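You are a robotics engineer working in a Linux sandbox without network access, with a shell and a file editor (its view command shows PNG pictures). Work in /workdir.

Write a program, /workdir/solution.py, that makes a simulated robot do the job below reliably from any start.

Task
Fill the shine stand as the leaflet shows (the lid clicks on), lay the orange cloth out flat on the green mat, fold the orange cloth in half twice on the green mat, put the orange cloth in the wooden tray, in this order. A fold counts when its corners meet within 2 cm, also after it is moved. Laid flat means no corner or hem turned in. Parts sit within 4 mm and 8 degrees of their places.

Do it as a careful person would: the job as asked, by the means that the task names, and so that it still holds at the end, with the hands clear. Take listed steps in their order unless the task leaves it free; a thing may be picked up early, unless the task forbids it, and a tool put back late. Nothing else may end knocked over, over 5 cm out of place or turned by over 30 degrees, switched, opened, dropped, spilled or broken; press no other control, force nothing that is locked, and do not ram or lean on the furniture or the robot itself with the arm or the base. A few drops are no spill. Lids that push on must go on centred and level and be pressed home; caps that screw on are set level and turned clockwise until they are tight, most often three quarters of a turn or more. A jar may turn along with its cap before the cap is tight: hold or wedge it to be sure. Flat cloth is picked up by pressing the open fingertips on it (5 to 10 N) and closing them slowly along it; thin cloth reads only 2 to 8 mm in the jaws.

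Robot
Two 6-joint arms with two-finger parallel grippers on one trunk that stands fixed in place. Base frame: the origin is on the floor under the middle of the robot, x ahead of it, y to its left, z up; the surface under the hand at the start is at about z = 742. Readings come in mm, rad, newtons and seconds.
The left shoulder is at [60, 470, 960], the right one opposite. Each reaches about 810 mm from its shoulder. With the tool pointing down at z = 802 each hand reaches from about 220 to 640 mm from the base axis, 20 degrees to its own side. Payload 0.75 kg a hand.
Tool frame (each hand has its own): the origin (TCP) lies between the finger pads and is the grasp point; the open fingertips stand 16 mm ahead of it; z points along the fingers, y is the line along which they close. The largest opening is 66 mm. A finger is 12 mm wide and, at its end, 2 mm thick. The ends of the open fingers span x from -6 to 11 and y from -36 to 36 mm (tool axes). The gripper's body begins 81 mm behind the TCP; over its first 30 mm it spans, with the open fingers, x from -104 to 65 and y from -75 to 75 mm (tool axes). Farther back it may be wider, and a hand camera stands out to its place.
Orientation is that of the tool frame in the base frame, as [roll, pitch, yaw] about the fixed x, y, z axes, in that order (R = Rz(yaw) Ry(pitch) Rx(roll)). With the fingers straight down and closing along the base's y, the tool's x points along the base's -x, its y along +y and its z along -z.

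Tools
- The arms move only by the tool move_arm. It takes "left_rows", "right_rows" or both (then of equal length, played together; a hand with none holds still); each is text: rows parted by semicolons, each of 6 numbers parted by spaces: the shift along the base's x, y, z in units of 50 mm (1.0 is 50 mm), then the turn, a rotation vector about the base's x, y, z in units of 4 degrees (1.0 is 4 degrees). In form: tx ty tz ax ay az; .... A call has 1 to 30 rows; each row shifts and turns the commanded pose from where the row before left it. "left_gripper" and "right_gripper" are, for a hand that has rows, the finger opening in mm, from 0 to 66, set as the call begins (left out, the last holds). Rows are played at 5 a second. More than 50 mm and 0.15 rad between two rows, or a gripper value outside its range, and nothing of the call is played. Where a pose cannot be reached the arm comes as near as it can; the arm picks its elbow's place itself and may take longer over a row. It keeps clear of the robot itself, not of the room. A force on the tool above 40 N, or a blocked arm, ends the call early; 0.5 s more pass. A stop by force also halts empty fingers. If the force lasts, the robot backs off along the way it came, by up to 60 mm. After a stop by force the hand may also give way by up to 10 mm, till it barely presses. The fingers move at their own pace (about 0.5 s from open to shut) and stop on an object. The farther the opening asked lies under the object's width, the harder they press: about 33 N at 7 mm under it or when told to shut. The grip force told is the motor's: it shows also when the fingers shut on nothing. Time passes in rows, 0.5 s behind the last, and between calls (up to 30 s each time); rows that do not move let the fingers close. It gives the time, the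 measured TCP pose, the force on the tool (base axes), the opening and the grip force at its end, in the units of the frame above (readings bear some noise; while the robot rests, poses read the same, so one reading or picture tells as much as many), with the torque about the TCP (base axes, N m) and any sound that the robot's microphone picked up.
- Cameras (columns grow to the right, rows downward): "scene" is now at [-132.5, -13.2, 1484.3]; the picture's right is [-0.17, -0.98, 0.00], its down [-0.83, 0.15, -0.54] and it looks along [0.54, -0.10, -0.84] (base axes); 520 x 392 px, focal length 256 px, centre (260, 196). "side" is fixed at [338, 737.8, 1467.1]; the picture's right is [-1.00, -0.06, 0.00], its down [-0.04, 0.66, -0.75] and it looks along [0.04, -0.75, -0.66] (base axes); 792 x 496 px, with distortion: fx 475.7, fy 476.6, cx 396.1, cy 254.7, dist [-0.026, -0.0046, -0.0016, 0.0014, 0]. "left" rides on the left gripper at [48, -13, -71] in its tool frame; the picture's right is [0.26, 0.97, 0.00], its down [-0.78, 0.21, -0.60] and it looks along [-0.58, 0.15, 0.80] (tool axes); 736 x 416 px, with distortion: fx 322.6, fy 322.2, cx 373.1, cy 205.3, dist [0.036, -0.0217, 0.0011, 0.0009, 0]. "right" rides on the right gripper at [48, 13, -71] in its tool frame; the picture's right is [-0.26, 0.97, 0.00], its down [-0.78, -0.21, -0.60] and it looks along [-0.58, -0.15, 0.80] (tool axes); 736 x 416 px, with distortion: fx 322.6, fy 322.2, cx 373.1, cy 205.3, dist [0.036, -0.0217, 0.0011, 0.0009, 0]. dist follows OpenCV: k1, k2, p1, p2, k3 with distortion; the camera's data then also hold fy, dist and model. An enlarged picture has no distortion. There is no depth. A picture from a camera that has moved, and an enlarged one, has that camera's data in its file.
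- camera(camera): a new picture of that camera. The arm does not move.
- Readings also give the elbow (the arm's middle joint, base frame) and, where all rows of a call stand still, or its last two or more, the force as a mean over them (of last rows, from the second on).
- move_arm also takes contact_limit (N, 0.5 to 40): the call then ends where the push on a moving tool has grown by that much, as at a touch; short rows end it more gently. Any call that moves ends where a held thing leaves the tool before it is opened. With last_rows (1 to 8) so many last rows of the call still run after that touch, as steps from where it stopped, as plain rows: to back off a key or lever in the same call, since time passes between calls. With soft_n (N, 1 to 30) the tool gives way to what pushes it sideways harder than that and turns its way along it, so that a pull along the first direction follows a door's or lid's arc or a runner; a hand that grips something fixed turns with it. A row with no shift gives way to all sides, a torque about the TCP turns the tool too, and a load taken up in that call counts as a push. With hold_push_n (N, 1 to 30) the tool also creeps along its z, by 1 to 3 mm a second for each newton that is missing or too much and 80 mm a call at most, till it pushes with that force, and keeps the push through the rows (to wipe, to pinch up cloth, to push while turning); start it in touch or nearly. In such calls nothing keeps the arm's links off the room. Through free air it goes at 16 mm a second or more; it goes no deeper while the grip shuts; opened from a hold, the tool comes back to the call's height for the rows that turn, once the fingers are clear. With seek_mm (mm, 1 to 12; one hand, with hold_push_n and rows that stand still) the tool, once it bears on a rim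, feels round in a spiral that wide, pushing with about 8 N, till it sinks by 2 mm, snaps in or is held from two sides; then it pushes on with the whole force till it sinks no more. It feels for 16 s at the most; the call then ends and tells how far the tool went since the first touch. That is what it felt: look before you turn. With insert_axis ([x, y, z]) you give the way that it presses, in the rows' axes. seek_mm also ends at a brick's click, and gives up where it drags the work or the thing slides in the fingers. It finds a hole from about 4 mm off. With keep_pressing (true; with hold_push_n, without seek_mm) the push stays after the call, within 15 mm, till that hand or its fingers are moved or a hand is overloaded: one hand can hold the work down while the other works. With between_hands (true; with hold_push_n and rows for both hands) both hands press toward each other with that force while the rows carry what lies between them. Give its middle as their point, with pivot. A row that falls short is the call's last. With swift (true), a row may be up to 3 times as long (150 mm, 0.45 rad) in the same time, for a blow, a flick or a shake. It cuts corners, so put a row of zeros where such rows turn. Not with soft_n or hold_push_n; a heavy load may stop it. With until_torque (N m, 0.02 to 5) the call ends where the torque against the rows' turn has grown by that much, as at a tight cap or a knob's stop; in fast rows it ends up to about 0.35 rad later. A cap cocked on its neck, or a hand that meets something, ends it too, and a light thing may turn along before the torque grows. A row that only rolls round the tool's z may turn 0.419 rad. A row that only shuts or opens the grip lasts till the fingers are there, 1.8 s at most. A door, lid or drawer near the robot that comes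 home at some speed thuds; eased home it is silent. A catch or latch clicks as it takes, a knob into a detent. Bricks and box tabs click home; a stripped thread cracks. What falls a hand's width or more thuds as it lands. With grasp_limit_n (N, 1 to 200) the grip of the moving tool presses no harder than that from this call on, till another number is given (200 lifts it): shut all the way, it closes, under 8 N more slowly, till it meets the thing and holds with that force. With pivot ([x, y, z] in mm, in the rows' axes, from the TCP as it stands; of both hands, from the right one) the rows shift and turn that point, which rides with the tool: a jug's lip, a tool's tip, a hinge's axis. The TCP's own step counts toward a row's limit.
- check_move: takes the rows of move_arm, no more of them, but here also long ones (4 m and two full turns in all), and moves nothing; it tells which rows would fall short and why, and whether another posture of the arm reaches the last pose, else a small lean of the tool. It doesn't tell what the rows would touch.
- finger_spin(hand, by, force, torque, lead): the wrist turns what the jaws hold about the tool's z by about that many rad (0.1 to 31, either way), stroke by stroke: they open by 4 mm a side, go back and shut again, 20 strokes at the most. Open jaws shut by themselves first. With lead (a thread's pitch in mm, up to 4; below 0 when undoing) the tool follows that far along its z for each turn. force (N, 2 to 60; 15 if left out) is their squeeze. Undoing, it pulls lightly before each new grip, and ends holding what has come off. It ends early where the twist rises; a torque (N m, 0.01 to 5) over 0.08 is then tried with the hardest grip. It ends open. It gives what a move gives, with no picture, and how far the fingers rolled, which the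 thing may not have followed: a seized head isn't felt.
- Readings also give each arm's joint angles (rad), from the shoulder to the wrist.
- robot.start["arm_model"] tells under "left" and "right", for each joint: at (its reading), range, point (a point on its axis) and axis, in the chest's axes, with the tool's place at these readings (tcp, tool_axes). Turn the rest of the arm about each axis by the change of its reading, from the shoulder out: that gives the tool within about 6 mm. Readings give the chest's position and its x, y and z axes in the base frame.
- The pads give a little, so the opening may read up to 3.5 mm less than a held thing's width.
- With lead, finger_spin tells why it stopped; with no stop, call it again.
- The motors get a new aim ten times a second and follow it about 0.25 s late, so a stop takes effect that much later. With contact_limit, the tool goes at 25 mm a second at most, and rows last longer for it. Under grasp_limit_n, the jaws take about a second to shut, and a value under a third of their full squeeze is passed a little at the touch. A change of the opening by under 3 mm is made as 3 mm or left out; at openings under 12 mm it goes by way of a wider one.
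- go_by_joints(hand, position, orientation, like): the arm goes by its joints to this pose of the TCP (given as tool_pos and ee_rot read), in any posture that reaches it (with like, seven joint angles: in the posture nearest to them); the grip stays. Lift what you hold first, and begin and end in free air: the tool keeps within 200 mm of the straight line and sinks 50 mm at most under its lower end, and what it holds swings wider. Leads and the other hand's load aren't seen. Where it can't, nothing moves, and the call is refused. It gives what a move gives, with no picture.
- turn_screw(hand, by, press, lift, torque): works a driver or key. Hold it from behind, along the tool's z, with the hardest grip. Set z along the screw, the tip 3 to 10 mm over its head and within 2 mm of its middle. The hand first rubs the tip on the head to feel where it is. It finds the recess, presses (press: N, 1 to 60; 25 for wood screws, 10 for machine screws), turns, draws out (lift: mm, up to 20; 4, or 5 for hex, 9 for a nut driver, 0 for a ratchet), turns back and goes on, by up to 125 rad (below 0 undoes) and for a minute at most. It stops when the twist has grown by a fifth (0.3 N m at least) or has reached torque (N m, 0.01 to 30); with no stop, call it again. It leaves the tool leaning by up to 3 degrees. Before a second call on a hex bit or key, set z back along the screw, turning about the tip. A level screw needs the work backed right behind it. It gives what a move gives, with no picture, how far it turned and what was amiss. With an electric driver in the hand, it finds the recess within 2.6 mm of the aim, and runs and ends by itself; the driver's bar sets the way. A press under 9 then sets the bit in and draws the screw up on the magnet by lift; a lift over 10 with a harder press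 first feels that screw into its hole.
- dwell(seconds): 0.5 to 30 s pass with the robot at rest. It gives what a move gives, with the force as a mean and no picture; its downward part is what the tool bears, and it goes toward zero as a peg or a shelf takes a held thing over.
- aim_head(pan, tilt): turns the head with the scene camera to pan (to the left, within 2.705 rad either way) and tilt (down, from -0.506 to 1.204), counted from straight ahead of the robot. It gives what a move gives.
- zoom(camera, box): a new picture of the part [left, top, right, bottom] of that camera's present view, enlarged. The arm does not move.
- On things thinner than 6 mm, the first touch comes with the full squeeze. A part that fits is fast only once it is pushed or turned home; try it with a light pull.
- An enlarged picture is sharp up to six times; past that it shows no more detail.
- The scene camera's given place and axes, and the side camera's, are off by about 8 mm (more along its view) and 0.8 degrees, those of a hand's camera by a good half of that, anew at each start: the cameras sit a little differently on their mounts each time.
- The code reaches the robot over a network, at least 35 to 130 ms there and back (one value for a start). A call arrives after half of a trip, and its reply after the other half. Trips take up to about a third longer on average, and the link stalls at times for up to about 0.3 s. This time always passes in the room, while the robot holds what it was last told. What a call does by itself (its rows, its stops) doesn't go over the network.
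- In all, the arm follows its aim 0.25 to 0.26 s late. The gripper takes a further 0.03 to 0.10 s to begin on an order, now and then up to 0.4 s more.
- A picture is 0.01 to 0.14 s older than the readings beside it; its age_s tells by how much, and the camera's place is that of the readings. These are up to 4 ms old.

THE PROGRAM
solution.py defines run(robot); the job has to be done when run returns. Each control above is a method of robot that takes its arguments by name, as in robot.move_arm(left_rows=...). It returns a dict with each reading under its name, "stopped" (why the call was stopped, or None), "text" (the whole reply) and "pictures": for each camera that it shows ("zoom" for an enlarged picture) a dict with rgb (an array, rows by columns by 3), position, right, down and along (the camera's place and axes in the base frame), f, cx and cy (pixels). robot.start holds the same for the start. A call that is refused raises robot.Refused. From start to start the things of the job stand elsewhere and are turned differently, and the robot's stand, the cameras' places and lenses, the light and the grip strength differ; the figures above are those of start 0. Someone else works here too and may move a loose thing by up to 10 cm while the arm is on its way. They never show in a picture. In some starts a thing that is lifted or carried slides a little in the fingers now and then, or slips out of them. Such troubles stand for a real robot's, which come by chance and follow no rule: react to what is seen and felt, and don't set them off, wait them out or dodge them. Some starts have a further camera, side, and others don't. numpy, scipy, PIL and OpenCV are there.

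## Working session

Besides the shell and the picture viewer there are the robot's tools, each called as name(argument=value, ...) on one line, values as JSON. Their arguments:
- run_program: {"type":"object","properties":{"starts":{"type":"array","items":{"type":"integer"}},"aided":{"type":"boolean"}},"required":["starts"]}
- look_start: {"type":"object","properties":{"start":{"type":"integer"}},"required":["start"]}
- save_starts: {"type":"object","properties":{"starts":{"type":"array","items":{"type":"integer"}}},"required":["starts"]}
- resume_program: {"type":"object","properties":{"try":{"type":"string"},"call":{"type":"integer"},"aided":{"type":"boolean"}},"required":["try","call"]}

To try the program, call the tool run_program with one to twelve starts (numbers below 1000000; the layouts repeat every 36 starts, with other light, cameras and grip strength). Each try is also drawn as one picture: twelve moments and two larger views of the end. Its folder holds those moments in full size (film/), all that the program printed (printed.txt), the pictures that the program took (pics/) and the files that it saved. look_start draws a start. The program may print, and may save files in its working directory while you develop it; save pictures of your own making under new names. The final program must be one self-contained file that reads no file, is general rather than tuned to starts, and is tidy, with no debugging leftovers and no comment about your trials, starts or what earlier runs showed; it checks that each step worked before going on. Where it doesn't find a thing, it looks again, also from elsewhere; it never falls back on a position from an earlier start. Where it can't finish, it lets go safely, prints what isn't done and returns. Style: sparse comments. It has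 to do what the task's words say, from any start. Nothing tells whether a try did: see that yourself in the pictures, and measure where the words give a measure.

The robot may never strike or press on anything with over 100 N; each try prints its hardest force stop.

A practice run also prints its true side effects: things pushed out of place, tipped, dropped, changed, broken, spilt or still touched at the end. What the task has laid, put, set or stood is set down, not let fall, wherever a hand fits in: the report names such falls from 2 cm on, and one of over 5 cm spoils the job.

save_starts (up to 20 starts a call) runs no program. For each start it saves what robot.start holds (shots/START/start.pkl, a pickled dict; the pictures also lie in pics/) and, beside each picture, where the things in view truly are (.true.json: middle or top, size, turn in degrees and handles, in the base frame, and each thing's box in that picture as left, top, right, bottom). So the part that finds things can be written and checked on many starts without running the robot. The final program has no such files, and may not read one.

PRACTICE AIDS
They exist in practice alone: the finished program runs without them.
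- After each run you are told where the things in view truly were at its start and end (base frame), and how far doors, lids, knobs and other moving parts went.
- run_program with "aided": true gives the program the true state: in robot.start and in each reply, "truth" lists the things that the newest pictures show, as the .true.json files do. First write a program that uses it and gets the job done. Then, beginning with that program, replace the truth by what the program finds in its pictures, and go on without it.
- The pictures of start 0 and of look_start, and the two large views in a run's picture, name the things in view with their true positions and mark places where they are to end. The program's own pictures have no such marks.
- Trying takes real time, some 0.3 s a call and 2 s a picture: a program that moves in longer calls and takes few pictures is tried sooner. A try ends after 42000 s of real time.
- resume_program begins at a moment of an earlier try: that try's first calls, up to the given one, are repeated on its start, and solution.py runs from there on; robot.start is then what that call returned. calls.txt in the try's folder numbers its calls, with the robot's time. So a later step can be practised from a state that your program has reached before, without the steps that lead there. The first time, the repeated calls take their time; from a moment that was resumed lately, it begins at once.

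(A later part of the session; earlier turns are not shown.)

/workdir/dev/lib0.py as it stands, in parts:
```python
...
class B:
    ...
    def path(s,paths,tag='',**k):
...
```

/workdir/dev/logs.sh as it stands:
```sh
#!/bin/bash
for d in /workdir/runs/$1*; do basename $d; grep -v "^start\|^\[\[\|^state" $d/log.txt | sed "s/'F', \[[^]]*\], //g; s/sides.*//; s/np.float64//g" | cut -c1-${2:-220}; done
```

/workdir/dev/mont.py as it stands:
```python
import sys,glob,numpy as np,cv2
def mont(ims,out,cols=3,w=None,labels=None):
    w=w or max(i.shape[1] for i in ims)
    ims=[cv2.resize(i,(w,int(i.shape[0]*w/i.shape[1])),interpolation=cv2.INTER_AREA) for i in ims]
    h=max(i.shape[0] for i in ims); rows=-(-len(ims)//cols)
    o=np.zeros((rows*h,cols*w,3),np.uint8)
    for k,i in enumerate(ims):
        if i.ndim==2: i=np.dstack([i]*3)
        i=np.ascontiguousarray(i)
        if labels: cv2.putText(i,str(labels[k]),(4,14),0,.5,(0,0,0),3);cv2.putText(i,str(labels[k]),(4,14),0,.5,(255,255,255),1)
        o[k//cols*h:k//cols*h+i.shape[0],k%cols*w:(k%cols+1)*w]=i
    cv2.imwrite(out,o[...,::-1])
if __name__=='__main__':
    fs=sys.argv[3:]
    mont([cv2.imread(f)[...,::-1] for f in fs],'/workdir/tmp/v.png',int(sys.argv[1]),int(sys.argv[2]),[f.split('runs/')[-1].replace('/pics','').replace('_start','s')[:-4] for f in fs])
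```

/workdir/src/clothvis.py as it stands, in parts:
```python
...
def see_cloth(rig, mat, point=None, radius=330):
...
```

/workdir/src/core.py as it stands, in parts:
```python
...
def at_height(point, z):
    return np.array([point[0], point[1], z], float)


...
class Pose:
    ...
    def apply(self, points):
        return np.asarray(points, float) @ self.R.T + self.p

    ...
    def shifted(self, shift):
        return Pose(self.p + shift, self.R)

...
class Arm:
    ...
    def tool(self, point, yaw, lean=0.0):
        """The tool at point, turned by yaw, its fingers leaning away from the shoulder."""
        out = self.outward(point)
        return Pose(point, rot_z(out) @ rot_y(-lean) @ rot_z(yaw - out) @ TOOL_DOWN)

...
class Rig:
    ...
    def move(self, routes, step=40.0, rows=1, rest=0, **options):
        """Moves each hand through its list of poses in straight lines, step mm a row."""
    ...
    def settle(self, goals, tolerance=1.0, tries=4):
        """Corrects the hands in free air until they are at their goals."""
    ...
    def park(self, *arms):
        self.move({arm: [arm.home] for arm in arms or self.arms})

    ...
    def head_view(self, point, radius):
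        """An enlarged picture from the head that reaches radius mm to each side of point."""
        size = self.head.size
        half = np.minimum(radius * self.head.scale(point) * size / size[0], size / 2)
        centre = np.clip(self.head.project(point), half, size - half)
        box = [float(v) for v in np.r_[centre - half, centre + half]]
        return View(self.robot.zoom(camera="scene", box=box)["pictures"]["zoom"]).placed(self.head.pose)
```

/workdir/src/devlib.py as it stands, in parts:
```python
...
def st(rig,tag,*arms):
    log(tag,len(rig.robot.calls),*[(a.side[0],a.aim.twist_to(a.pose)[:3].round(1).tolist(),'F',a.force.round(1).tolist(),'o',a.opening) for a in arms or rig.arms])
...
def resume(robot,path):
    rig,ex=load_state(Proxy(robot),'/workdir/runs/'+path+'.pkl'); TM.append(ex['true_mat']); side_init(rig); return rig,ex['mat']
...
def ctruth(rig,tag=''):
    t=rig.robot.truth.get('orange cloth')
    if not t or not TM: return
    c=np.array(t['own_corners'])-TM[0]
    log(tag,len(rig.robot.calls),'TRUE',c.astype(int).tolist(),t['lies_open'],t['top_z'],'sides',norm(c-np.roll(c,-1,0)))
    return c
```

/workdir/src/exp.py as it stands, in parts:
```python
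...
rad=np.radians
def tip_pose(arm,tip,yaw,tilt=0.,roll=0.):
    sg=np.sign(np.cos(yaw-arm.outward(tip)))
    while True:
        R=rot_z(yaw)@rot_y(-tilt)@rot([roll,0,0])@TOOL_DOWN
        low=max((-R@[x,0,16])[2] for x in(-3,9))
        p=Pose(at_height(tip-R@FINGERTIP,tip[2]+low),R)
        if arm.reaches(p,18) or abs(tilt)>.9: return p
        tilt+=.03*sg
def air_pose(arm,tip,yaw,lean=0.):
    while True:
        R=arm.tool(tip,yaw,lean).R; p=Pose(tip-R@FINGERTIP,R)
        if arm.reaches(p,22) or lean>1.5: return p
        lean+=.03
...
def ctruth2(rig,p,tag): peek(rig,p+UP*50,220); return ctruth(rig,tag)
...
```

resume_program(try="014_start14", call=68, aided=true)

```text
start 14: the program ran to its end; ended at 115 s after 18 calls; force stops 0; side effects: none; picture: runs/015_start14/film.png
truly, at the start (base frame, mm): small wax tin middle [255.0, 252.0, 754.0], turned 127.0 degrees; white lotion bottle middle [319.0, 380.0, 775.0], turned 158.0 degrees; red shine brush middle [340.0, 201.0, 755.0], turned -108.0 degrees; dauber middle [355.0, 330.0, 797.0], turned -90.0 degrees; blue tin lid middle [245.0, 359.0, 745.0], turned -142.0 degrees; orange cloth middle [498.0, -142.0, 753.0], its own corners [[602.0, -55.0, 744.0], [644.0, -208.0, 743.0], [432.0, -278.0, 743.0], [331.0, -29.0, 743.0]], 53% lying open; green mat top [445.0, -100.0, 742.0], turned -90.0 degrees; wooden tray top [415.0, -450.0, 745.0], turned -90.0 degrees; cork filler middle [410.0, 450.0, 762.0], turned 0.0 degrees; steel shank middle [305.0, 450.0, 762.0], turned 0.0 degrees; dark heel lift middle [410.0, 541.0, 763.0], turned -90.0 degrees; pale heel lift middle [305.0, 541.0, 763.0], turned -90.0 degrees; steel toe plate middle [516.0, 538.0, 761.0], turned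 -90.0 degrees
truly, at the end (base frame, mm): small wax tin middle [255.0, 252.0, 754.0], turned 127.0 degrees; white lotion bottle middle [319.0, 380.0, 775.0], turned 158.0 degrees; red shine brush middle [340.0, 201.0, 755.0], turned -108.0 degrees; dauber middle [355.0, 330.0, 797.0], turned -90.0 degrees; blue tin lid middle [245.0, 359.0, 745.0], turned -142.0 degrees; orange cloth middle [410.0, -397.0, 753.0], its own corners [[511.0, -540.0, 755.0], [410.0, -335.0, 741.0], [403.0, -335.0, 741.0], [499.0, -542.0, 753.0]], 43% lying open; green mat top [445.0, -100.0, 742.0], turned -90.0 degrees; wooden tray top [415.0, -450.0, 745.0], turned -90.0 degrees; steel shank middle [305.0, 450.0, 762.0], turned 0.0 degrees; pale heel lift middle [305.0, 541.0, 763.0], turned -90.0 degrees; cork filler middle [410.0, 450.0, 762.0], turned 0.0 degrees; dark heel lift middle [410.0, 541.0, 763.0], turned -90.0 degrees; wooden tray middle [415.0, -450.0, 753.0], turned -90.0 degrees; dark heel lift middle [305.0, 636.0, 763.0], turned -90.0 degrees; pale heel lift middle [410.0, 636.0, 763.0], turned -90.0 degrees; steel toe plate middle [516.0, 538.0, 761.0], turned -90.0 degrees
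```

```bash
cd /workdir; dev/logs.sh 015; python3 dev/mont.py 3 460 $(ls runs/015*/pics/*zoom.png | tail -6)
```

```text
015_start14
fold2 2 TRUE [[35, -39, 23], [29, -52, 1], [29, -62, 5], [31, -53, 18]] 0.26 767.0 
[ 39.3 -56.3   0. ] [197.8 153.4]
 [ 456.5 -156.1  742. ]]
closed 2.3s 7 ('r', [0.4, -1.5, -0.7], 'o', 5.2)
mid 10 ('r', [2.1, 0.4, 0.1], 'o', 2.3)
rim 11 TRUE [[-16, -227, 67], [-40, -192, 1], [-50, -202, 8], [-24, -225, 67]] 0.29 811.0 
in 13 TRUE [[-15, -322, 69], [-38, -232, 0], [-50, -235, 8], [-23, -320, 69]] 0.33 813.0 
tray 18 TRUE [[66, -440, 13], [-35, -235, -1], [-42, -235, -1], [54, -442, 11]] 0.43 777.0 
```

View /workdir/tmp/v.png

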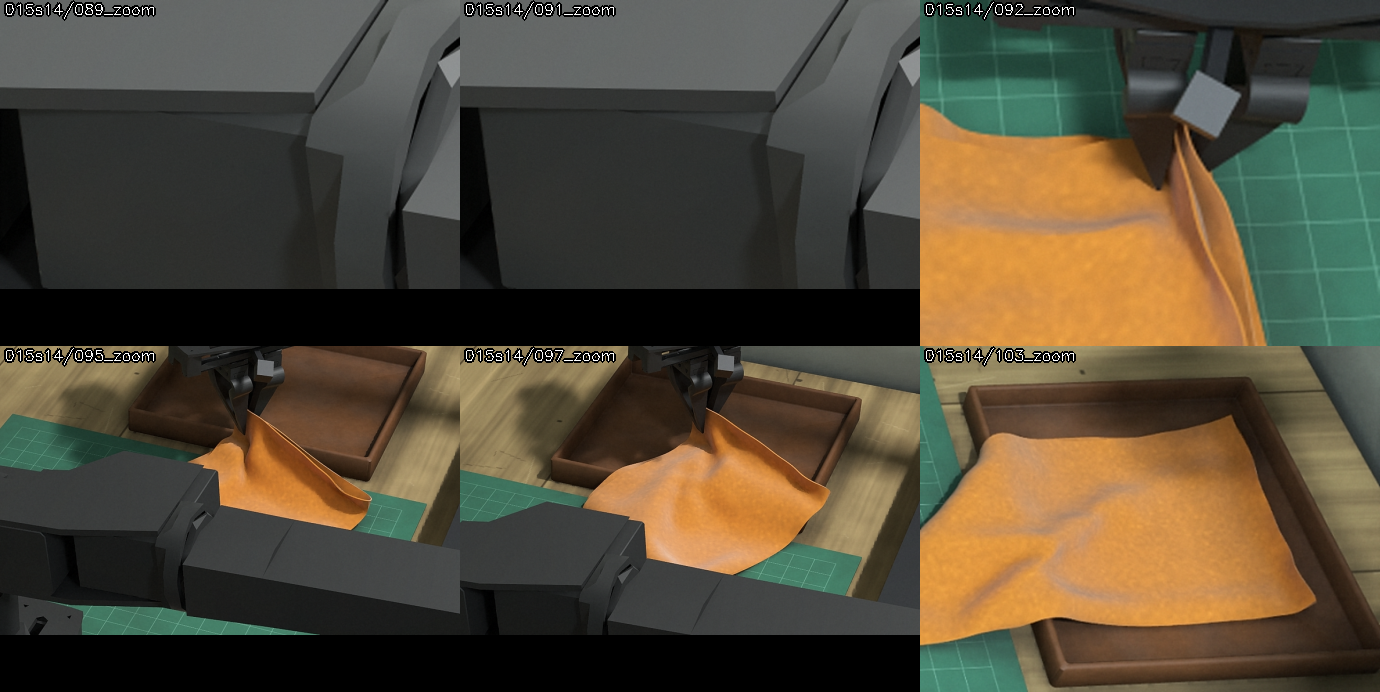

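```bash
cd /workdir && cat > solution.py <<'E'
import sys; sys.path.insert(0,'/workdir/src')
from exp import *
def run(robot):
    rig,mat=resume(robot,'014_start14/fold2'); L,R=rig.arms
    s=see_cloth(rig,mat,mat.apply([-50,20,0]),150); ctruth(rig,'fold2')
    box,size=s.box(); T=Pose(mat.apply([-30,-350,3]),mat.R); c=mat.apply([31,-60,0]); ex,ey=box.R[:,0],box.R[:,1]
    rig.move({L:[L.tool([150,700,1000],1.)]})
    I=c+ey*46-ex*22; z=36
    def g(o):
        roll=min(np.arcsin(min(1,3.5/max(o,1))),.16)
        return tip_pose(R,I-ey*o/2+UP*(3.5-o/2*np.sin(roll)),box.yaw,0,roll)
    rig.move({R:[g(52).shifted(UP*100),g(52).shifted(UP*25)]},grip=52); rig.settle({R:g(52).shifted(UP*22)},2.5,2)
    rig.move({R:[g(52)]},step=5,free=False); rig.move({R:[g(52)]},rows=2,push=-UP*7); st(rig,'press',R); rig.head_view(I-ey*15,55); ctruth(rig)
    for o in (42,32,22,13,0):
        rig.move({R:[g(max(o,6))]},push=-UP*7,grip=o,grasp_limit_n=30); st(rig,str(o),R)
        if o in (32,13,0): rig.head_view(I-ey*15,55); ctruth(rig)
    a=I
    r=[a+UP*12,at_height(T.apply([0,190,0]),MAT_Z+15),T.apply([-5,135,z]),T.apply([-5,40,z]),T.apply([10,-40,z-10]),T.apply([75,-58,12])]
    r=[air_pose(R,p,T.yaw+rad(y)) for p,y in zip(r,(0,-30,-40,-40,-30,-10))]
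    rig.move({R:r[:3]},step=20); st(rig,'mid',R); ctruth2(rig,R.aim.p-UP*90+[0,70,0],'rim')
    rig.move({R:r[3:4]},step=20); ctruth2(rig,R.aim.p-UP*90+[0,70,0],'in')
    rig.move({R:r[4:]},step=20)
    rig.move({R:[R.aim]},grip=40,rows=2)
    rig.move({R:[R.aim.shifted(UP*70)]},step=20); rig.park(R)
    rig.head_view(T.p,170); ctruth(rig,'tray')
E
```

```text
(no output)
```

resume_program(try="014_start14", call=68, aided=true)

```text
start 14: the program ran to its end; ended at 123 s after 25 calls; force stops 0; side effects: none; picture: runs/016_start14/film.png
truly, at the start (base frame, mm): small wax tin middle [255.0, 252.0, 754.0], turned 127.0 degrees; white lotion bottle middle [319.0, 380.0, 775.0], turned 158.0 degrees; red shine brush middle [340.0, 201.0, 755.0], turned -108.0 degrees; dauber middle [355.0, 330.0, 797.0], turned -90.0 degrees; blue tin lid middle [245.0, 359.0, 745.0], turned -142.0 degrees; orange cloth middle [498.0, -142.0, 753.0], its own corners [[602.0, -55.0, 744.0], [644.0, -208.0, 743.0], [432.0, -278.0, 743.0], [331.0, -29.0, 743.0]], 53% lying open; green mat top [445.0, -100.0, 742.0], turned -90.0 degrees; wooden tray top [415.0, -450.0, 745.0], turned -90.0 degrees; cork filler middle [410.0, 450.0, 762.0], turned 0.0 degrees; steel shank middle [305.0, 450.0, 762.0], turned 0.0 degrees; dark heel lift middle [410.0, 541.0, 763.0], turned -90.0 degrees; pale heel lift middle [305.0, 541.0, 763.0], turned -90.0 degrees; steel toe plate middle [516.0, 538.0, 761.0], turned -90.0 degrees
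truly, at the end (base frame, mm): small wax tin middle [255.0, 252.0, 754.0], turned 127.0 degrees; white lotion bottle middle [319.0, 380.0, 775.0], turned 158.0 degrees; red shine brush middle [340.0, 201.0, 755.0], turned -108.0 degrees; dauber middle [355.0, 330.0, 797.0], turned -90.0 degrees; blue tin lid middle [245.0, 359.0, 745.0], turned -142.0 degrees; orange cloth middle [432.0, -461.0, 752.0], its own corners [[511.0, -545.0, 771.0], [501.0, -524.0, 750.0], [497.0, -544.0, 747.0], [502.0, -547.0, 771.0]], 26% lying open; green mat top [445.0, -100.0, 742.0], turned -90.0 degrees; wooden tray top [415.0, -450.0, 745.0], turned -90.0 degrees; dark heel lift middle [305.0, 636.0, 763.0], turned -90.0 degrees; wooden tray middle [415.0, -450.0, 753.0], turned -90.0 degrees; pale heel lift middle [305.0, 541.0, 763.0], turned -90.0 degrees; pale heel lift middle [410.0, 636.0, 763.0], turned -90.0 degrees; steel shank middle [305.0, 450.0, 762.0], turned 0.0 degrees; dark heel lift middle [410.0, 541.0, 763.0], turned -90.0 degrees; cork filler middle [410.0, 450.0, 762.0], turned 0.0 degrees; ribbed top piece middle [515.0, 636.0, 763.0], turned -90.0 degrees
```

```bash
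cd /workdir; dev/logs.sh 016; python3 dev/mont.py 4 400 $(ls runs/016*/pics/*zoom.png | tail -7)
```

```text
016_start14
fold2 2 TRUE [[35, -39, 23], [29, -52, 1], [29, -62, 5], [31, -53, 18]] 0.26 767.0 
press 7 ('r', [0.2, -0.1, -0.5], 'o', 52.0)
 8 TRUE [[35, -40, 22], [30, -51, 1], [30, -61, 4], [32, -50, 20]] 0.26 767.0 
42 9 ('r', [0.4, -1.8, -0.5], 'o', 41.6)
32 10 ('r', [1.2, -1.7, -0.4], 'o', 31.7)
 11 TRUE [[34, -31, 29], [28, -48, 1], [26, -54, 8], [30, -35, 30]] 0.26 772.0 
22 12 ('r', [1.1, -3.2, -0.1], 'o', 21.8)
13 13 ('r', [1.5, -5.8, -0.2], 'o', 13.0)
 14 TRUE [[35, -22, 34], [27, -36, 1], [28, -34, 4], [32, -26, 31]] 0.25 776.0 
0 15 ('r', [2.7, -5.3, -0.1], 'o', 8.1)
 16 TRUE [[37, -22, 34], [28, -30, 3], [29, -27, 6], [34, -25, 33]] 0.24 776.0 
mid 17 ('r', [1.1, 2.4, 1.5], 'o', 4.4)
rim 18 TRUE [[-11, -228, 72], [-34, -230, 37], [-23, -225, 44], [-18, -226, 72]] 0.23 814.0 
in 20 TRUE [[-10, -327, 71], [-23, -326, 34], [-22, -324, 43], [-17, -325, 72]] 0.23 814.0 
tray 25 TRUE [[66, -445, 29], [56, -424, 8], [52, -444, 5], [57, -447, 29]] 0.26 783.0 
```

View /workdir/tmp/v.png

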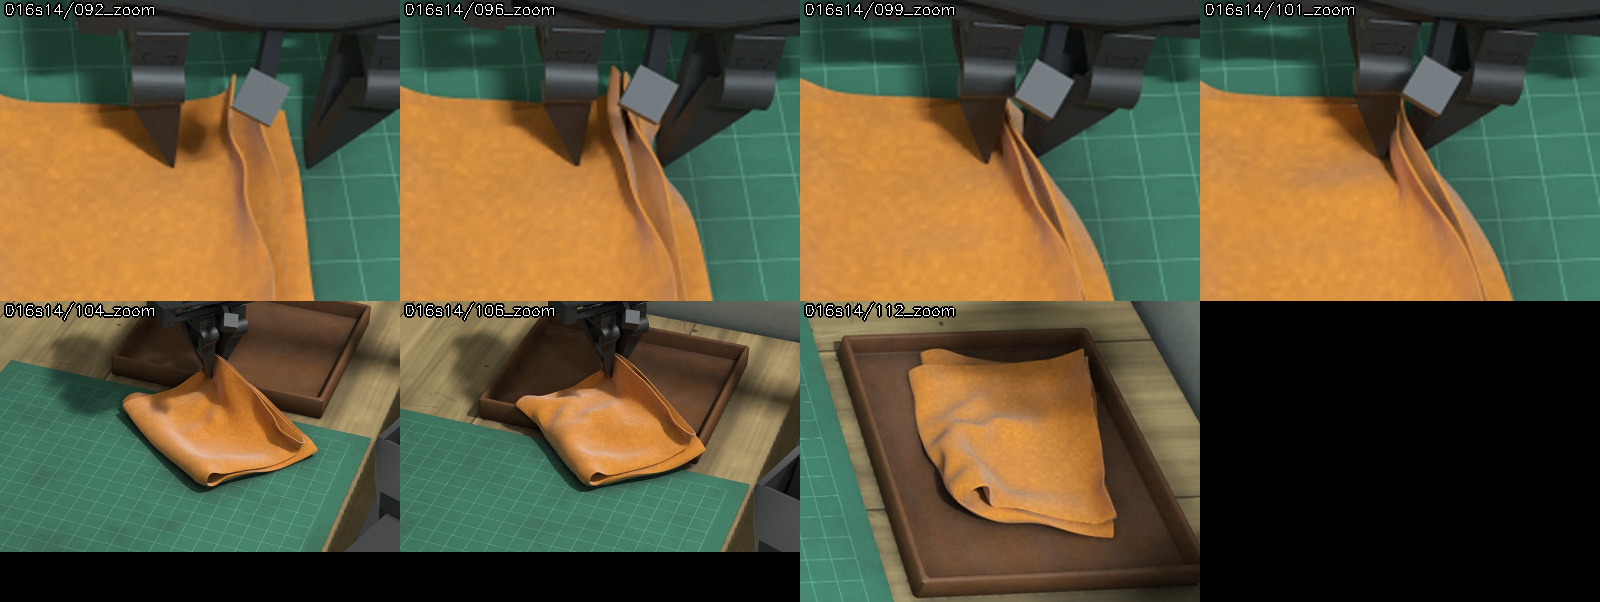

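```bash
cd /workdir && ls && wc -l src/*.py && cat src/core.py
```

```text
cache
dev
pics
runs
shots
solution.py
src
start0
tmp
  178 src/calib.py
   40 src/clear.py
   96 src/clothvis.py
  456 src/core.py
   66 src/devlib.py
  105 src/exp.py
  941 total
import copy

import cv2
import numpy as np
from scipy import ndimage
from scipy.optimize import least_squares
from scipy.spatial.transform import Rotation

# ---------------------------------------------------------------- geometry (mm, rad)

UP = np.array([0.0, 0.0, 1.0])
TOOL_DOWN = np.diag([-1.0, 1.0, -1.0])
POSE_SCALE = np.array([1, 1, 1, 0.003, 0.003, 0.003])
MAT_Z = 742.0
TABLE_Z = MAT_Z - 2


def rot(vector):
    return cv2.Rodrigues(np.asarray(vector, float))[0]


def rotvec(matrix):
    return Rotation.from_matrix(matrix).as_rotvec()


def rot_y(angle):
    c, s = np.cos(angle), np.sin(angle)
    return np.array([[c, 0, s], [0, 1, 0], [-s, 0, c]])


def rot_z(angle):
    c, s = np.cos(angle), np.sin(angle)
    return np.array([[c, -s, 0], [s, c, 0], [0, 0, 1]])


def norm(vector):
    return np.linalg.norm(vector, axis=-1)


def unit(vector):
    vector = np.asarray(vector, float)
    return vector / (norm(vector)[..., None] + 1e-12)


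def wrap(angle, period=2 * np.pi):
    return (angle + period / 2) % period - period / 2


def heading(vector):
    return np.arctan2(vector[1], vector[0])


def towards(angle):
    return np.array([np.cos(angle), np.sin(angle), 0.0])


def at_height(point, z):
    return np.array([point[0], point[1], z], float)


def segment(a, b, count):
    """Points along a line, and its direction at each."""
    a, b = np.array(a, float), np.array(b, float)
    steps = (np.arange(count)[:, None] + 0.5) / count
    return a + steps * (b - a), np.tile(unit(b - a), (count, 1))


def join(curves):
    return [np.concatenate(column) for column in zip(*curves)]


def rectangle(centre, half_x, half_y, count, trim=0.0):
    signs = np.array([[1, 1, 0], [-1, 1, 0], [-1, -1, 0], [1, -1, 0]])
    corners = centre + signs * [half_x, half_y, 0]
    return join(segment(a + trim * unit(b - a), b - trim * unit(b - a), count)
                for a, b in zip(corners, np.roll(corners, -1, 0)))


def circle(centre, radius, count):
    a = np.arange(count) * 2 * np.pi / count
    return (centre + radius * np.c_[np.cos(a), np.sin(a), 0 * a],
            np.c_[-np.sin(a), np.cos(a), 0 * a])


class Pose:
    def __init__(self, position, axes=None):
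        self.p = np.array(position, float)
        self.R = np.eye(3) if axes is None else axes

    def __matmul__(self, other):
        return Pose(self.apply(other.p), self.R @ other.R)

    def apply(self, points):
        return np.asarray(points, float) @ self.R.T + self.p

    def local(self, points):
        return (np.asarray(points, float) - self.p) @ self.R

    def inverse(self):
        return Pose(-self.p @ self.R, self.R.T)

    def shifted(self, shift):
        return Pose(self.p + shift, self.R)

    def moved(self, twist):
        return Pose(self.p + twist[:3], rot(twist[3:6]) @ self.R)

    def twist_to(self, other):
        return np.r_[other.p - self.p, rotvec(other.R @ self.R.T)]

    @property
    def yaw(self):
        return heading(self.R[:, 1]) - np.pi / 2


class Trouble(Exception):
    """A step that could not be done."""


# ---------------------------------------------------------------- pictures

class View:
    """A picture with the camera that took it."""

    def __init__(self, picture):
        self.rgb = picture["rgb"]
        u, _, v = np.linalg.svd(np.c_[picture["right"], picture["down"], picture["along"]])
        self.pose = Pose(picture["position"], u @ v)
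        self.focal = np.array([picture["f"], picture.get("fy", picture["f"])])
        self.centre = np.array([picture["cx"], picture["cy"]]) - 0.5
        self.dist = np.array(picture.get("dist", np.zeros(5)), float)
        self.size = np.array(self.rgb.shape[1::-1])
        self.hidden = np.zeros(self.rgb.shape[:2], np.uint8)

    def placed(self, pose):
        view = copy.copy(self)
        view.pose = pose
        return view

    def moved(self, twist):
        return self.placed(self.pose.moved(twist))

    def project(self, points):
        local = self.pose.local(points)
        depth = np.maximum(local[..., 2], 1e-3)
        x, y = local[..., 0] / depth, local[..., 1] / depth
        if self.dist.any():
            k1, k2, p1, p2, k3 = self.dist
            r = np.minimum(x * x + y * y, 2.2)
            gain = 1 + r * (k1 + r * (k2 + r * k3))
            a, b = np.clip(x, -2, 2), np.clip(y, -2, 2)
            x = x * gain + 2 * p1 * a * b + p2 * (r + 2 * a * a)
            y = y * gain + p1 * (r + 2 * b * b) + 2 * p2 * a * b
        return np.stack([x, y], -1) * self.focal + self.centre

    def rays(self, pixels):
        flat = (np.asarray(pixels, float) - self.centre) / self.focal
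        if self.dist.any():
            flat = cv2.undistortPoints(flat.reshape(-1, 1, 2), np.eye(3), self.dist).reshape(flat.shape)
        return np.concatenate([flat, np.ones(flat.shape[:-1] + (1,))], -1) @ self.pose.R.T

    def on_level(self, pixels, z):
        rays = self.rays(pixels)
        return self.pose.p + rays * ((z - self.pose.p[2]) / np.minimum(rays[..., 2], -0.02))[..., None]

    def inside(self, pixels, margin=0):
        return ((pixels >= margin) & (pixels <= self.size - 1 - margin)).all(-1)

    def scale(self, points):
        """Pixels to the millimetre."""
        return self.focal[0] / np.maximum(self.pose.local(points)[..., 2], 1.0)

    def across(self, points, tangents):
        """Pixels of points on a curve, and the curve's normals in the picture."""
        pixels = self.project(points)
        along = unit(self.project(points + 0.2 * tangents) - pixels)
        return pixels, np.c_[-along[:, 1], along[:, 0]]


def sample(image, pixels):
    shape = pixels.shape[:-1]
    grid = np.clip(pixels, -9999, 9999).reshape(-1, shape[-1], 2).astype(np.float32)
    values = cv2.remap(image, grid[..., 0], grid[..., 1], cv2.INTER_LINEAR, borderMode=cv2.BORDER_REPLICATE)
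    return values.reshape(shape + image.shape[2:])


def blur(image, sigma):
    return cv2.GaussianBlur(image.astype(np.float32), (0, 0), sigma)


def disc(radius):
    return cv2.getStructuringElement(cv2.MORPH_ELLIPSE, (2 * int(radius) + 1,) * 2)


def profiles(image, pixels, normals, offsets, spread=(0,)):
    """The image across a curve at each of its pixels, averaged a little along it."""
    along = np.c_[normals[:, 1], -normals[:, 0]][:, None]
    lines = pixels[:, None] + offsets[:, None] * normals[:, None]
    return np.mean([sample(image, lines + step * along) for step in spread], 0)


def peaks(scores, offsets):
    """Offset and height of the highest peak in each row."""
    best = np.clip(scores.argmax(1), 1, len(offsets) - 2)
    a, b, c = (scores[np.arange(len(scores)), best + k] for k in (-1, 0, 1))
    part = np.clip(0.5 * (a - c) / np.minimum(a - 2 * b + c, -1e-9), -1, 1)
    return offsets[best] + part * (offsets[1] - offsets[0]), np.where((b >= a) & (b >= c), b, 0)


def greenness(rgb):
    smooth = blur(rgb, 0.7) + 6
    red, green, blue = np.moveaxis(smooth, -1, 0)
    return (green - red - 2 * np.maximum(blue - 1.15 * green, 0)) / (green + red)


def largest_blob(mask):
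    count, labels, stats, _ = cv2.connectedComponentsWithStats(mask.astype(np.uint8))
    if count < 2:
        return np.zeros(mask.shape, np.uint8)
    return (labels == 1 + stats[1:, cv2.CC_STAT_AREA].argmax()).astype(np.uint8)


def outline(mask):
    contours = cv2.findContours(mask.astype(np.uint8), cv2.RETR_EXTERNAL, cv2.CHAIN_APPROX_NONE)[0]
    return max(contours, key=cv2.contourArea)[:, 0].astype(float)


def solve(residuals, start, scale, **options):
    """Robust least squares with steps sized by scale."""
    scale = np.asarray(scale, float)

    def jacobian(x):
        here = residuals(x)
        return np.array([(residuals(x + step) - here) / step.sum() for step in np.diag(scale * 0.1)]).T

    options = {"loss": "soft_l1", "max_nfev": 25, "xtol": 1e-4, "ftol": 1e-5, **options}
    return least_squares(residuals, start, jacobian, x_scale=scale, **options)


# ---------------------------------------------------------------- arms

UPPER_ARM, ELBOW_OFFSET, FOREARM, HAND = 305.85, 0.196, 300.0, 200.0
STIFFNESS = np.array([300e3, 300e3, 220e3, 100e3, 100e3, 30e3])  # N mm / rad
FINGERTIP = np.array([3.0, 0.0, 16.0])
# Calibration: joint zeros, camera shift and turn on its mount, shift of the shoulder.
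CALIBRATION_SPREAD = np.array([0.025, 0.01, 0.01, 0.05, 0.04, 0.05, 4, 4, 4, 0.008, 0.008, 0.008, 14, 14, 2.5])


class Arm:
    def __init__(self, side, start):
        self.side = side
        model = start["arm_model"][side]
        self.shoulder = np.round(np.add(model["point"][1], start["chest position"]))
        self.sense = np.sign(model["axis"][0][2])
        self.limits = np.delete(model["range"], 2, 0)
        self.calibration = np.zeros(15)
        # How far each joint's command has to lead it while it turns backward, and forward.
        self.lead = np.array([[-3, -26, -23, -4, -5, -8], [3, -4, 0, 4, 5, 8]]) / 1000
        self.drift = np.zeros(6)
        self.push = np.zeros(3)
        self.read(start)
        self.mount_as_read = self.reading.inverse() @ View(start["pictures"][side]).pose
        self.command = self.reading
        self.aim = self.pose

    def read(self, reply):
        axes = Rotation.from_euler("xyz", reply[self.side + "_ee_rot"]).as_matrix()
        self.reading = Pose(reply[self.side + "_tool_pos"], axes)
        self.joints = self.inverse(self.reading, np.delete(reply[self.side + "_joint angles"], 2))
        self.opening = reply[self.side + "_opening"]
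        self.force = np.array(reply.get(self.side + "_mean force", reply[self.side + "_force"]))

    def chain(self, q):
        """Tool pose, and a point and the direction of each joint's axis."""
        waist = rot_z(self.sense * q[0])
        elbow = self.shoulder + waist @ rot_y(q[1] + ELBOW_OFFSET) @ UP * UPPER_ARM
        forearm = waist @ rot_y(q[1] + q[2]) @ rot_z(self.sense * q[3])
        wrist = elbow + forearm[:, 2] * FOREARM
        axes = forearm @ rot_y(q[4]) @ rot_z(self.sense * q[5])
        points = [self.shoulder, self.shoulder, elbow, wrist, wrist, wrist]
        directions = [self.sense * UP, waist[:, 1], waist[:, 1], self.sense * forearm[:, 2],
                      forearm[:, 1], self.sense * axes[:, 2]]
        return Pose(wrist + axes[:, 2] * HAND, axes), np.array(points), np.array(directions)

    def forward(self, q):
        return self.chain(q)[0]

    def inverse(self, pose, near=None):
        wrist = pose.p - pose.R[:, 2] * HAND - self.shoulder
        span = min(norm(wrist), UPPER_ARM + FOREARM - 0.01)
        lift = np.arccos((span ** 2 + UPPER_ARM ** 2 - FOREARM ** 2) / (2 * span * UPPER_ARM))
        bend = np.arccos((span ** 2 - UPPER_ARM ** 2 - FOREARM ** 2) / (2 * UPPER_ARM * FOREARM))
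        q0 = heading(wrist)
        q1 = np.arctan2(norm(wrist[:2]), wrist[2]) - lift - ELBOW_OFFSET
        q2 = bend + ELBOW_OFFSET
        m = (rot_z(q0) @ rot_y(q1 + q2)).T @ pose.R
        q3, q4, q5 = heading(m[:, 2]), np.arccos(np.clip(m[2, 2], -1, 1)), np.arctan2(m[2, 1], -m[2, 0])
        if near is not None and near[4] < 0:
            q3, q4, q5 = wrap(q3 + np.pi), -q4, wrap(q5 + np.pi)
        return np.array([self.sense * q0, q1, q2, self.sense * q3, q4, self.sense * q5])

    def true_pose(self, q, calibration):
        return self.forward(q + calibration[:6]).shifted(calibration[12:])

    def mount(self, calibration):
        return self.mount_as_read.moved(calibration[6:12])

    def camera(self, q, calibration):
        return self.true_pose(q, calibration) @ self.mount(calibration)

    @property
    def pose(self):
        return self.true_pose(self.joints, self.calibration)

    def joints_for(self, pose):
        return self.inverse(pose.shifted(-self.calibration[12:])) - self.calibration[:6]

    def reaches(self, pose, margin=12.0):
        q = self.joints_for(pose)
        span = norm(pose.p - pose.R[:, 2] * HAND - self.shoulder - self.calibration[12:])
        return (span < UPPER_ARM + FOREARM - margin and q[4] > 0.12
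                and (q > self.limits[:, 0] + 0.06).all() and (q < self.limits[:, 1] - 0.06).all())

    def outward(self, point):
        return heading(np.asarray(point) - self.shoulder)

    def tool(self, point, yaw, lean=0.0):
        """The tool at point, turned by yaw, its fingers leaning away from the shoulder."""
        out = self.outward(point)
        return Pose(point, rot_z(out) @ rot_y(-lean) @ rot_z(yaw - out) @ TOOL_DOWN)

    @property
    def home(self):
        return self.tool(self.shoulder + [230, 0, 70], 0.0)

    def easy_tool(self, point, yaw, lean=0.0):
        """Like tool, but leaning further where the arm would not reach."""
        while lean < 1.5 and not self.reaches(self.tool(point, yaw, lean), 25):
            lean += 0.03
        return self.tool(point, yaw, lean)

    def row(self, pose, push):
        """The next row, allowing for the sag, friction and give of the joints."""
        q = self.joints_for(pose)
        _, points, directions = self.chain(q)
        levers = np.cross(directions, pose.p - points) / STIFFNESS[:, None]
        change = q - self.joints_for(self.aim) + levers @ (push - self.push)
        self.drift = np.clip(self.drift + change / 0.0015, -1, 1)
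        backward, forward = self.lead[0] - [0, 0.02 * (np.sin(q[1]) - 0.2), 0, 0, 0, 0], self.lead[1]
        lead = backward + (forward - backward) * (self.drift + 1) / 2
        twist = self.command.twist_to(self.forward(q + lead + levers @ push))
        twist /= max(1, norm(twist[:3]) / 49.5, norm(twist[3:]) / 0.148)
        self.command, self.aim, self.push = self.command.moved(twist), pose, push
        return " ".join("%.5f" % v for v in np.r_[twist[:3] / 50, np.degrees(twist[3:]) / 4])

    def learn(self):
        """Adapts the leads to what a move in free air fell short by."""
        miss = np.clip(self.joints_for(self.aim) - self.joints, -0.008, 0.008)
        self.lead += 0.45 * miss * np.array([self.drift < -0.7, self.drift > 0.7])

    def restart(self):
        """Goes on from where the hand is, after the robot has dropped its command there."""
        self.aim, self.command, self.push, self.drift = self.pose, self.reading, np.zeros(3), np.zeros(6)

    def line(self, start, goal, count):
        """Poses along a straight line; the tool turns the way that the wrist allows."""
        def split(pose):
            swing = np.cross(-UP, pose.R[:, 2])
            swing = unit(swing) * np.arccos(np.clip(-pose.R[2, 2], -1, 1))
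            out = self.outward(pose.p)
            return np.r_[pose.p, swing, out + wrap(Pose(pose.p, rot(-swing) @ pose.R).yaw - out)]

        a, b = split(start), split(goal)
        count = max(count, int(np.ceil(norm((b - a)[3:]) / 0.125)))
        return [Pose(v[:3], rot(v[3:6]) @ rot_z(v[6]) @ TOOL_DOWN) for v in np.linspace(a, b, count + 1)[1:]]


class Rig:
    """The robot, in a frame in which the mat lies level."""

    def __init__(self, robot):
        self.robot = robot
        self.left, self.right = self.arms = [Arm(side, robot.start) for side in ("left", "right")]
        self.head = None
        self.reply = robot.start

    def take(self, reply):
        self.reply = reply
        for arm in self.arms:
            arm.read(reply)
        return reply

    def play(self, paths, grip=None, push=None, free=True, **options):
        """Plays equally long lists of poses; each hand's push (N) goes over to push on the way."""
        count = len(next(iter(paths.values())))
        pushes = {arm: np.linspace(arm.push, np.zeros(3) if push is None else push, count + 1)[1:] for arm in paths}
        for first in range(0, count, 30):
            call = dict(options)
            for arm, poses in paths.items():
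                rows = map(arm.row, poses[first:first + 30], pushes[arm][first:first + 30])
                call[arm.side + "_rows"] = ";".join(rows)
                if grip is not None:
                    call[arm.side + "_gripper"] = float(grip)
            if self.take(self.robot.move_arm(**call))["stopped"]:
                for arm in paths:
                    arm.restart()
                return False
        if free and push is None:
            for arm in paths:
                arm.learn()
        return True

    def move(self, routes, step=40.0, rows=1, rest=0, **options):
        """Moves each hand through its list of poses in straight lines, step mm a row."""
        paths = {arm: [arm.aim] for arm in routes}
        for goals in zip(*routes.values()):
            legs = [(arm, paths[arm][-1], goal) for arm, goal in zip(routes, goals)]
            count = max(len(arm.line(a, b, max(rows, int(np.ceil(norm(b.p - a.p) / step))))) for arm, a, b in legs)
            for arm, a, b in legs:
                paths[arm] += arm.line(a, b, count)
        return self.play({arm: path[1:] + path[-1:] * rest for arm, path in paths.items()}, **options)

    def settle(self, goals, tolerance=1.0, tries=4):
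        """Corrects the hands in free air until they are at their goals."""
        for _ in range(tries):
            off = [arm for arm, goal in goals.items()
                   if norm(arm.pose.twist_to(goal) * [1, 1, 0.5, 50, 50, 20]) > tolerance]
            if not off:
                break
            for arm in off:
                arm.aim, arm.drift = arm.pose, np.zeros(6)
            self.move({arm: [goals[arm]] for arm in off}, step=10, rest=1)

    def jump(self, arm, pose):
        """An absolute move, after which the commanded pose is known."""
        command = arm.forward(arm.joints_for(pose) + arm.lead.mean(0))
        self.take(self.robot.go_by_joints(hand=arm.side, position=command.p.tolist(),
                                          orientation=Rotation.from_matrix(command.R).as_euler("xyz").tolist()))
        arm.restart()
        if not self.reply["stopped"]:
            arm.command = command

    def park(self, *arms):
        self.move({arm: [arm.home] for arm in arms or self.arms})

    def hand_view(self, arm):
        view = View(self.robot.camera(camera=arm.side)["pictures"][arm.side])
        return view.placed(arm.camera(arm.joints, arm.calibration))

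    def head_view(self, point, radius):
        """An enlarged picture from the head that reaches radius mm to each side of point."""
        size = self.head.size
        half = np.minimum(radius * self.head.scale(point) * size / size[0], size / 2)
        centre = np.clip(self.head.project(point), half, size - half)
        box = [float(v) for v in np.r_[centre - half, centre + half]]
        return View(self.robot.zoom(camera="scene", box=box)["pictures"]["zoom"]).placed(self.head.pose)
```

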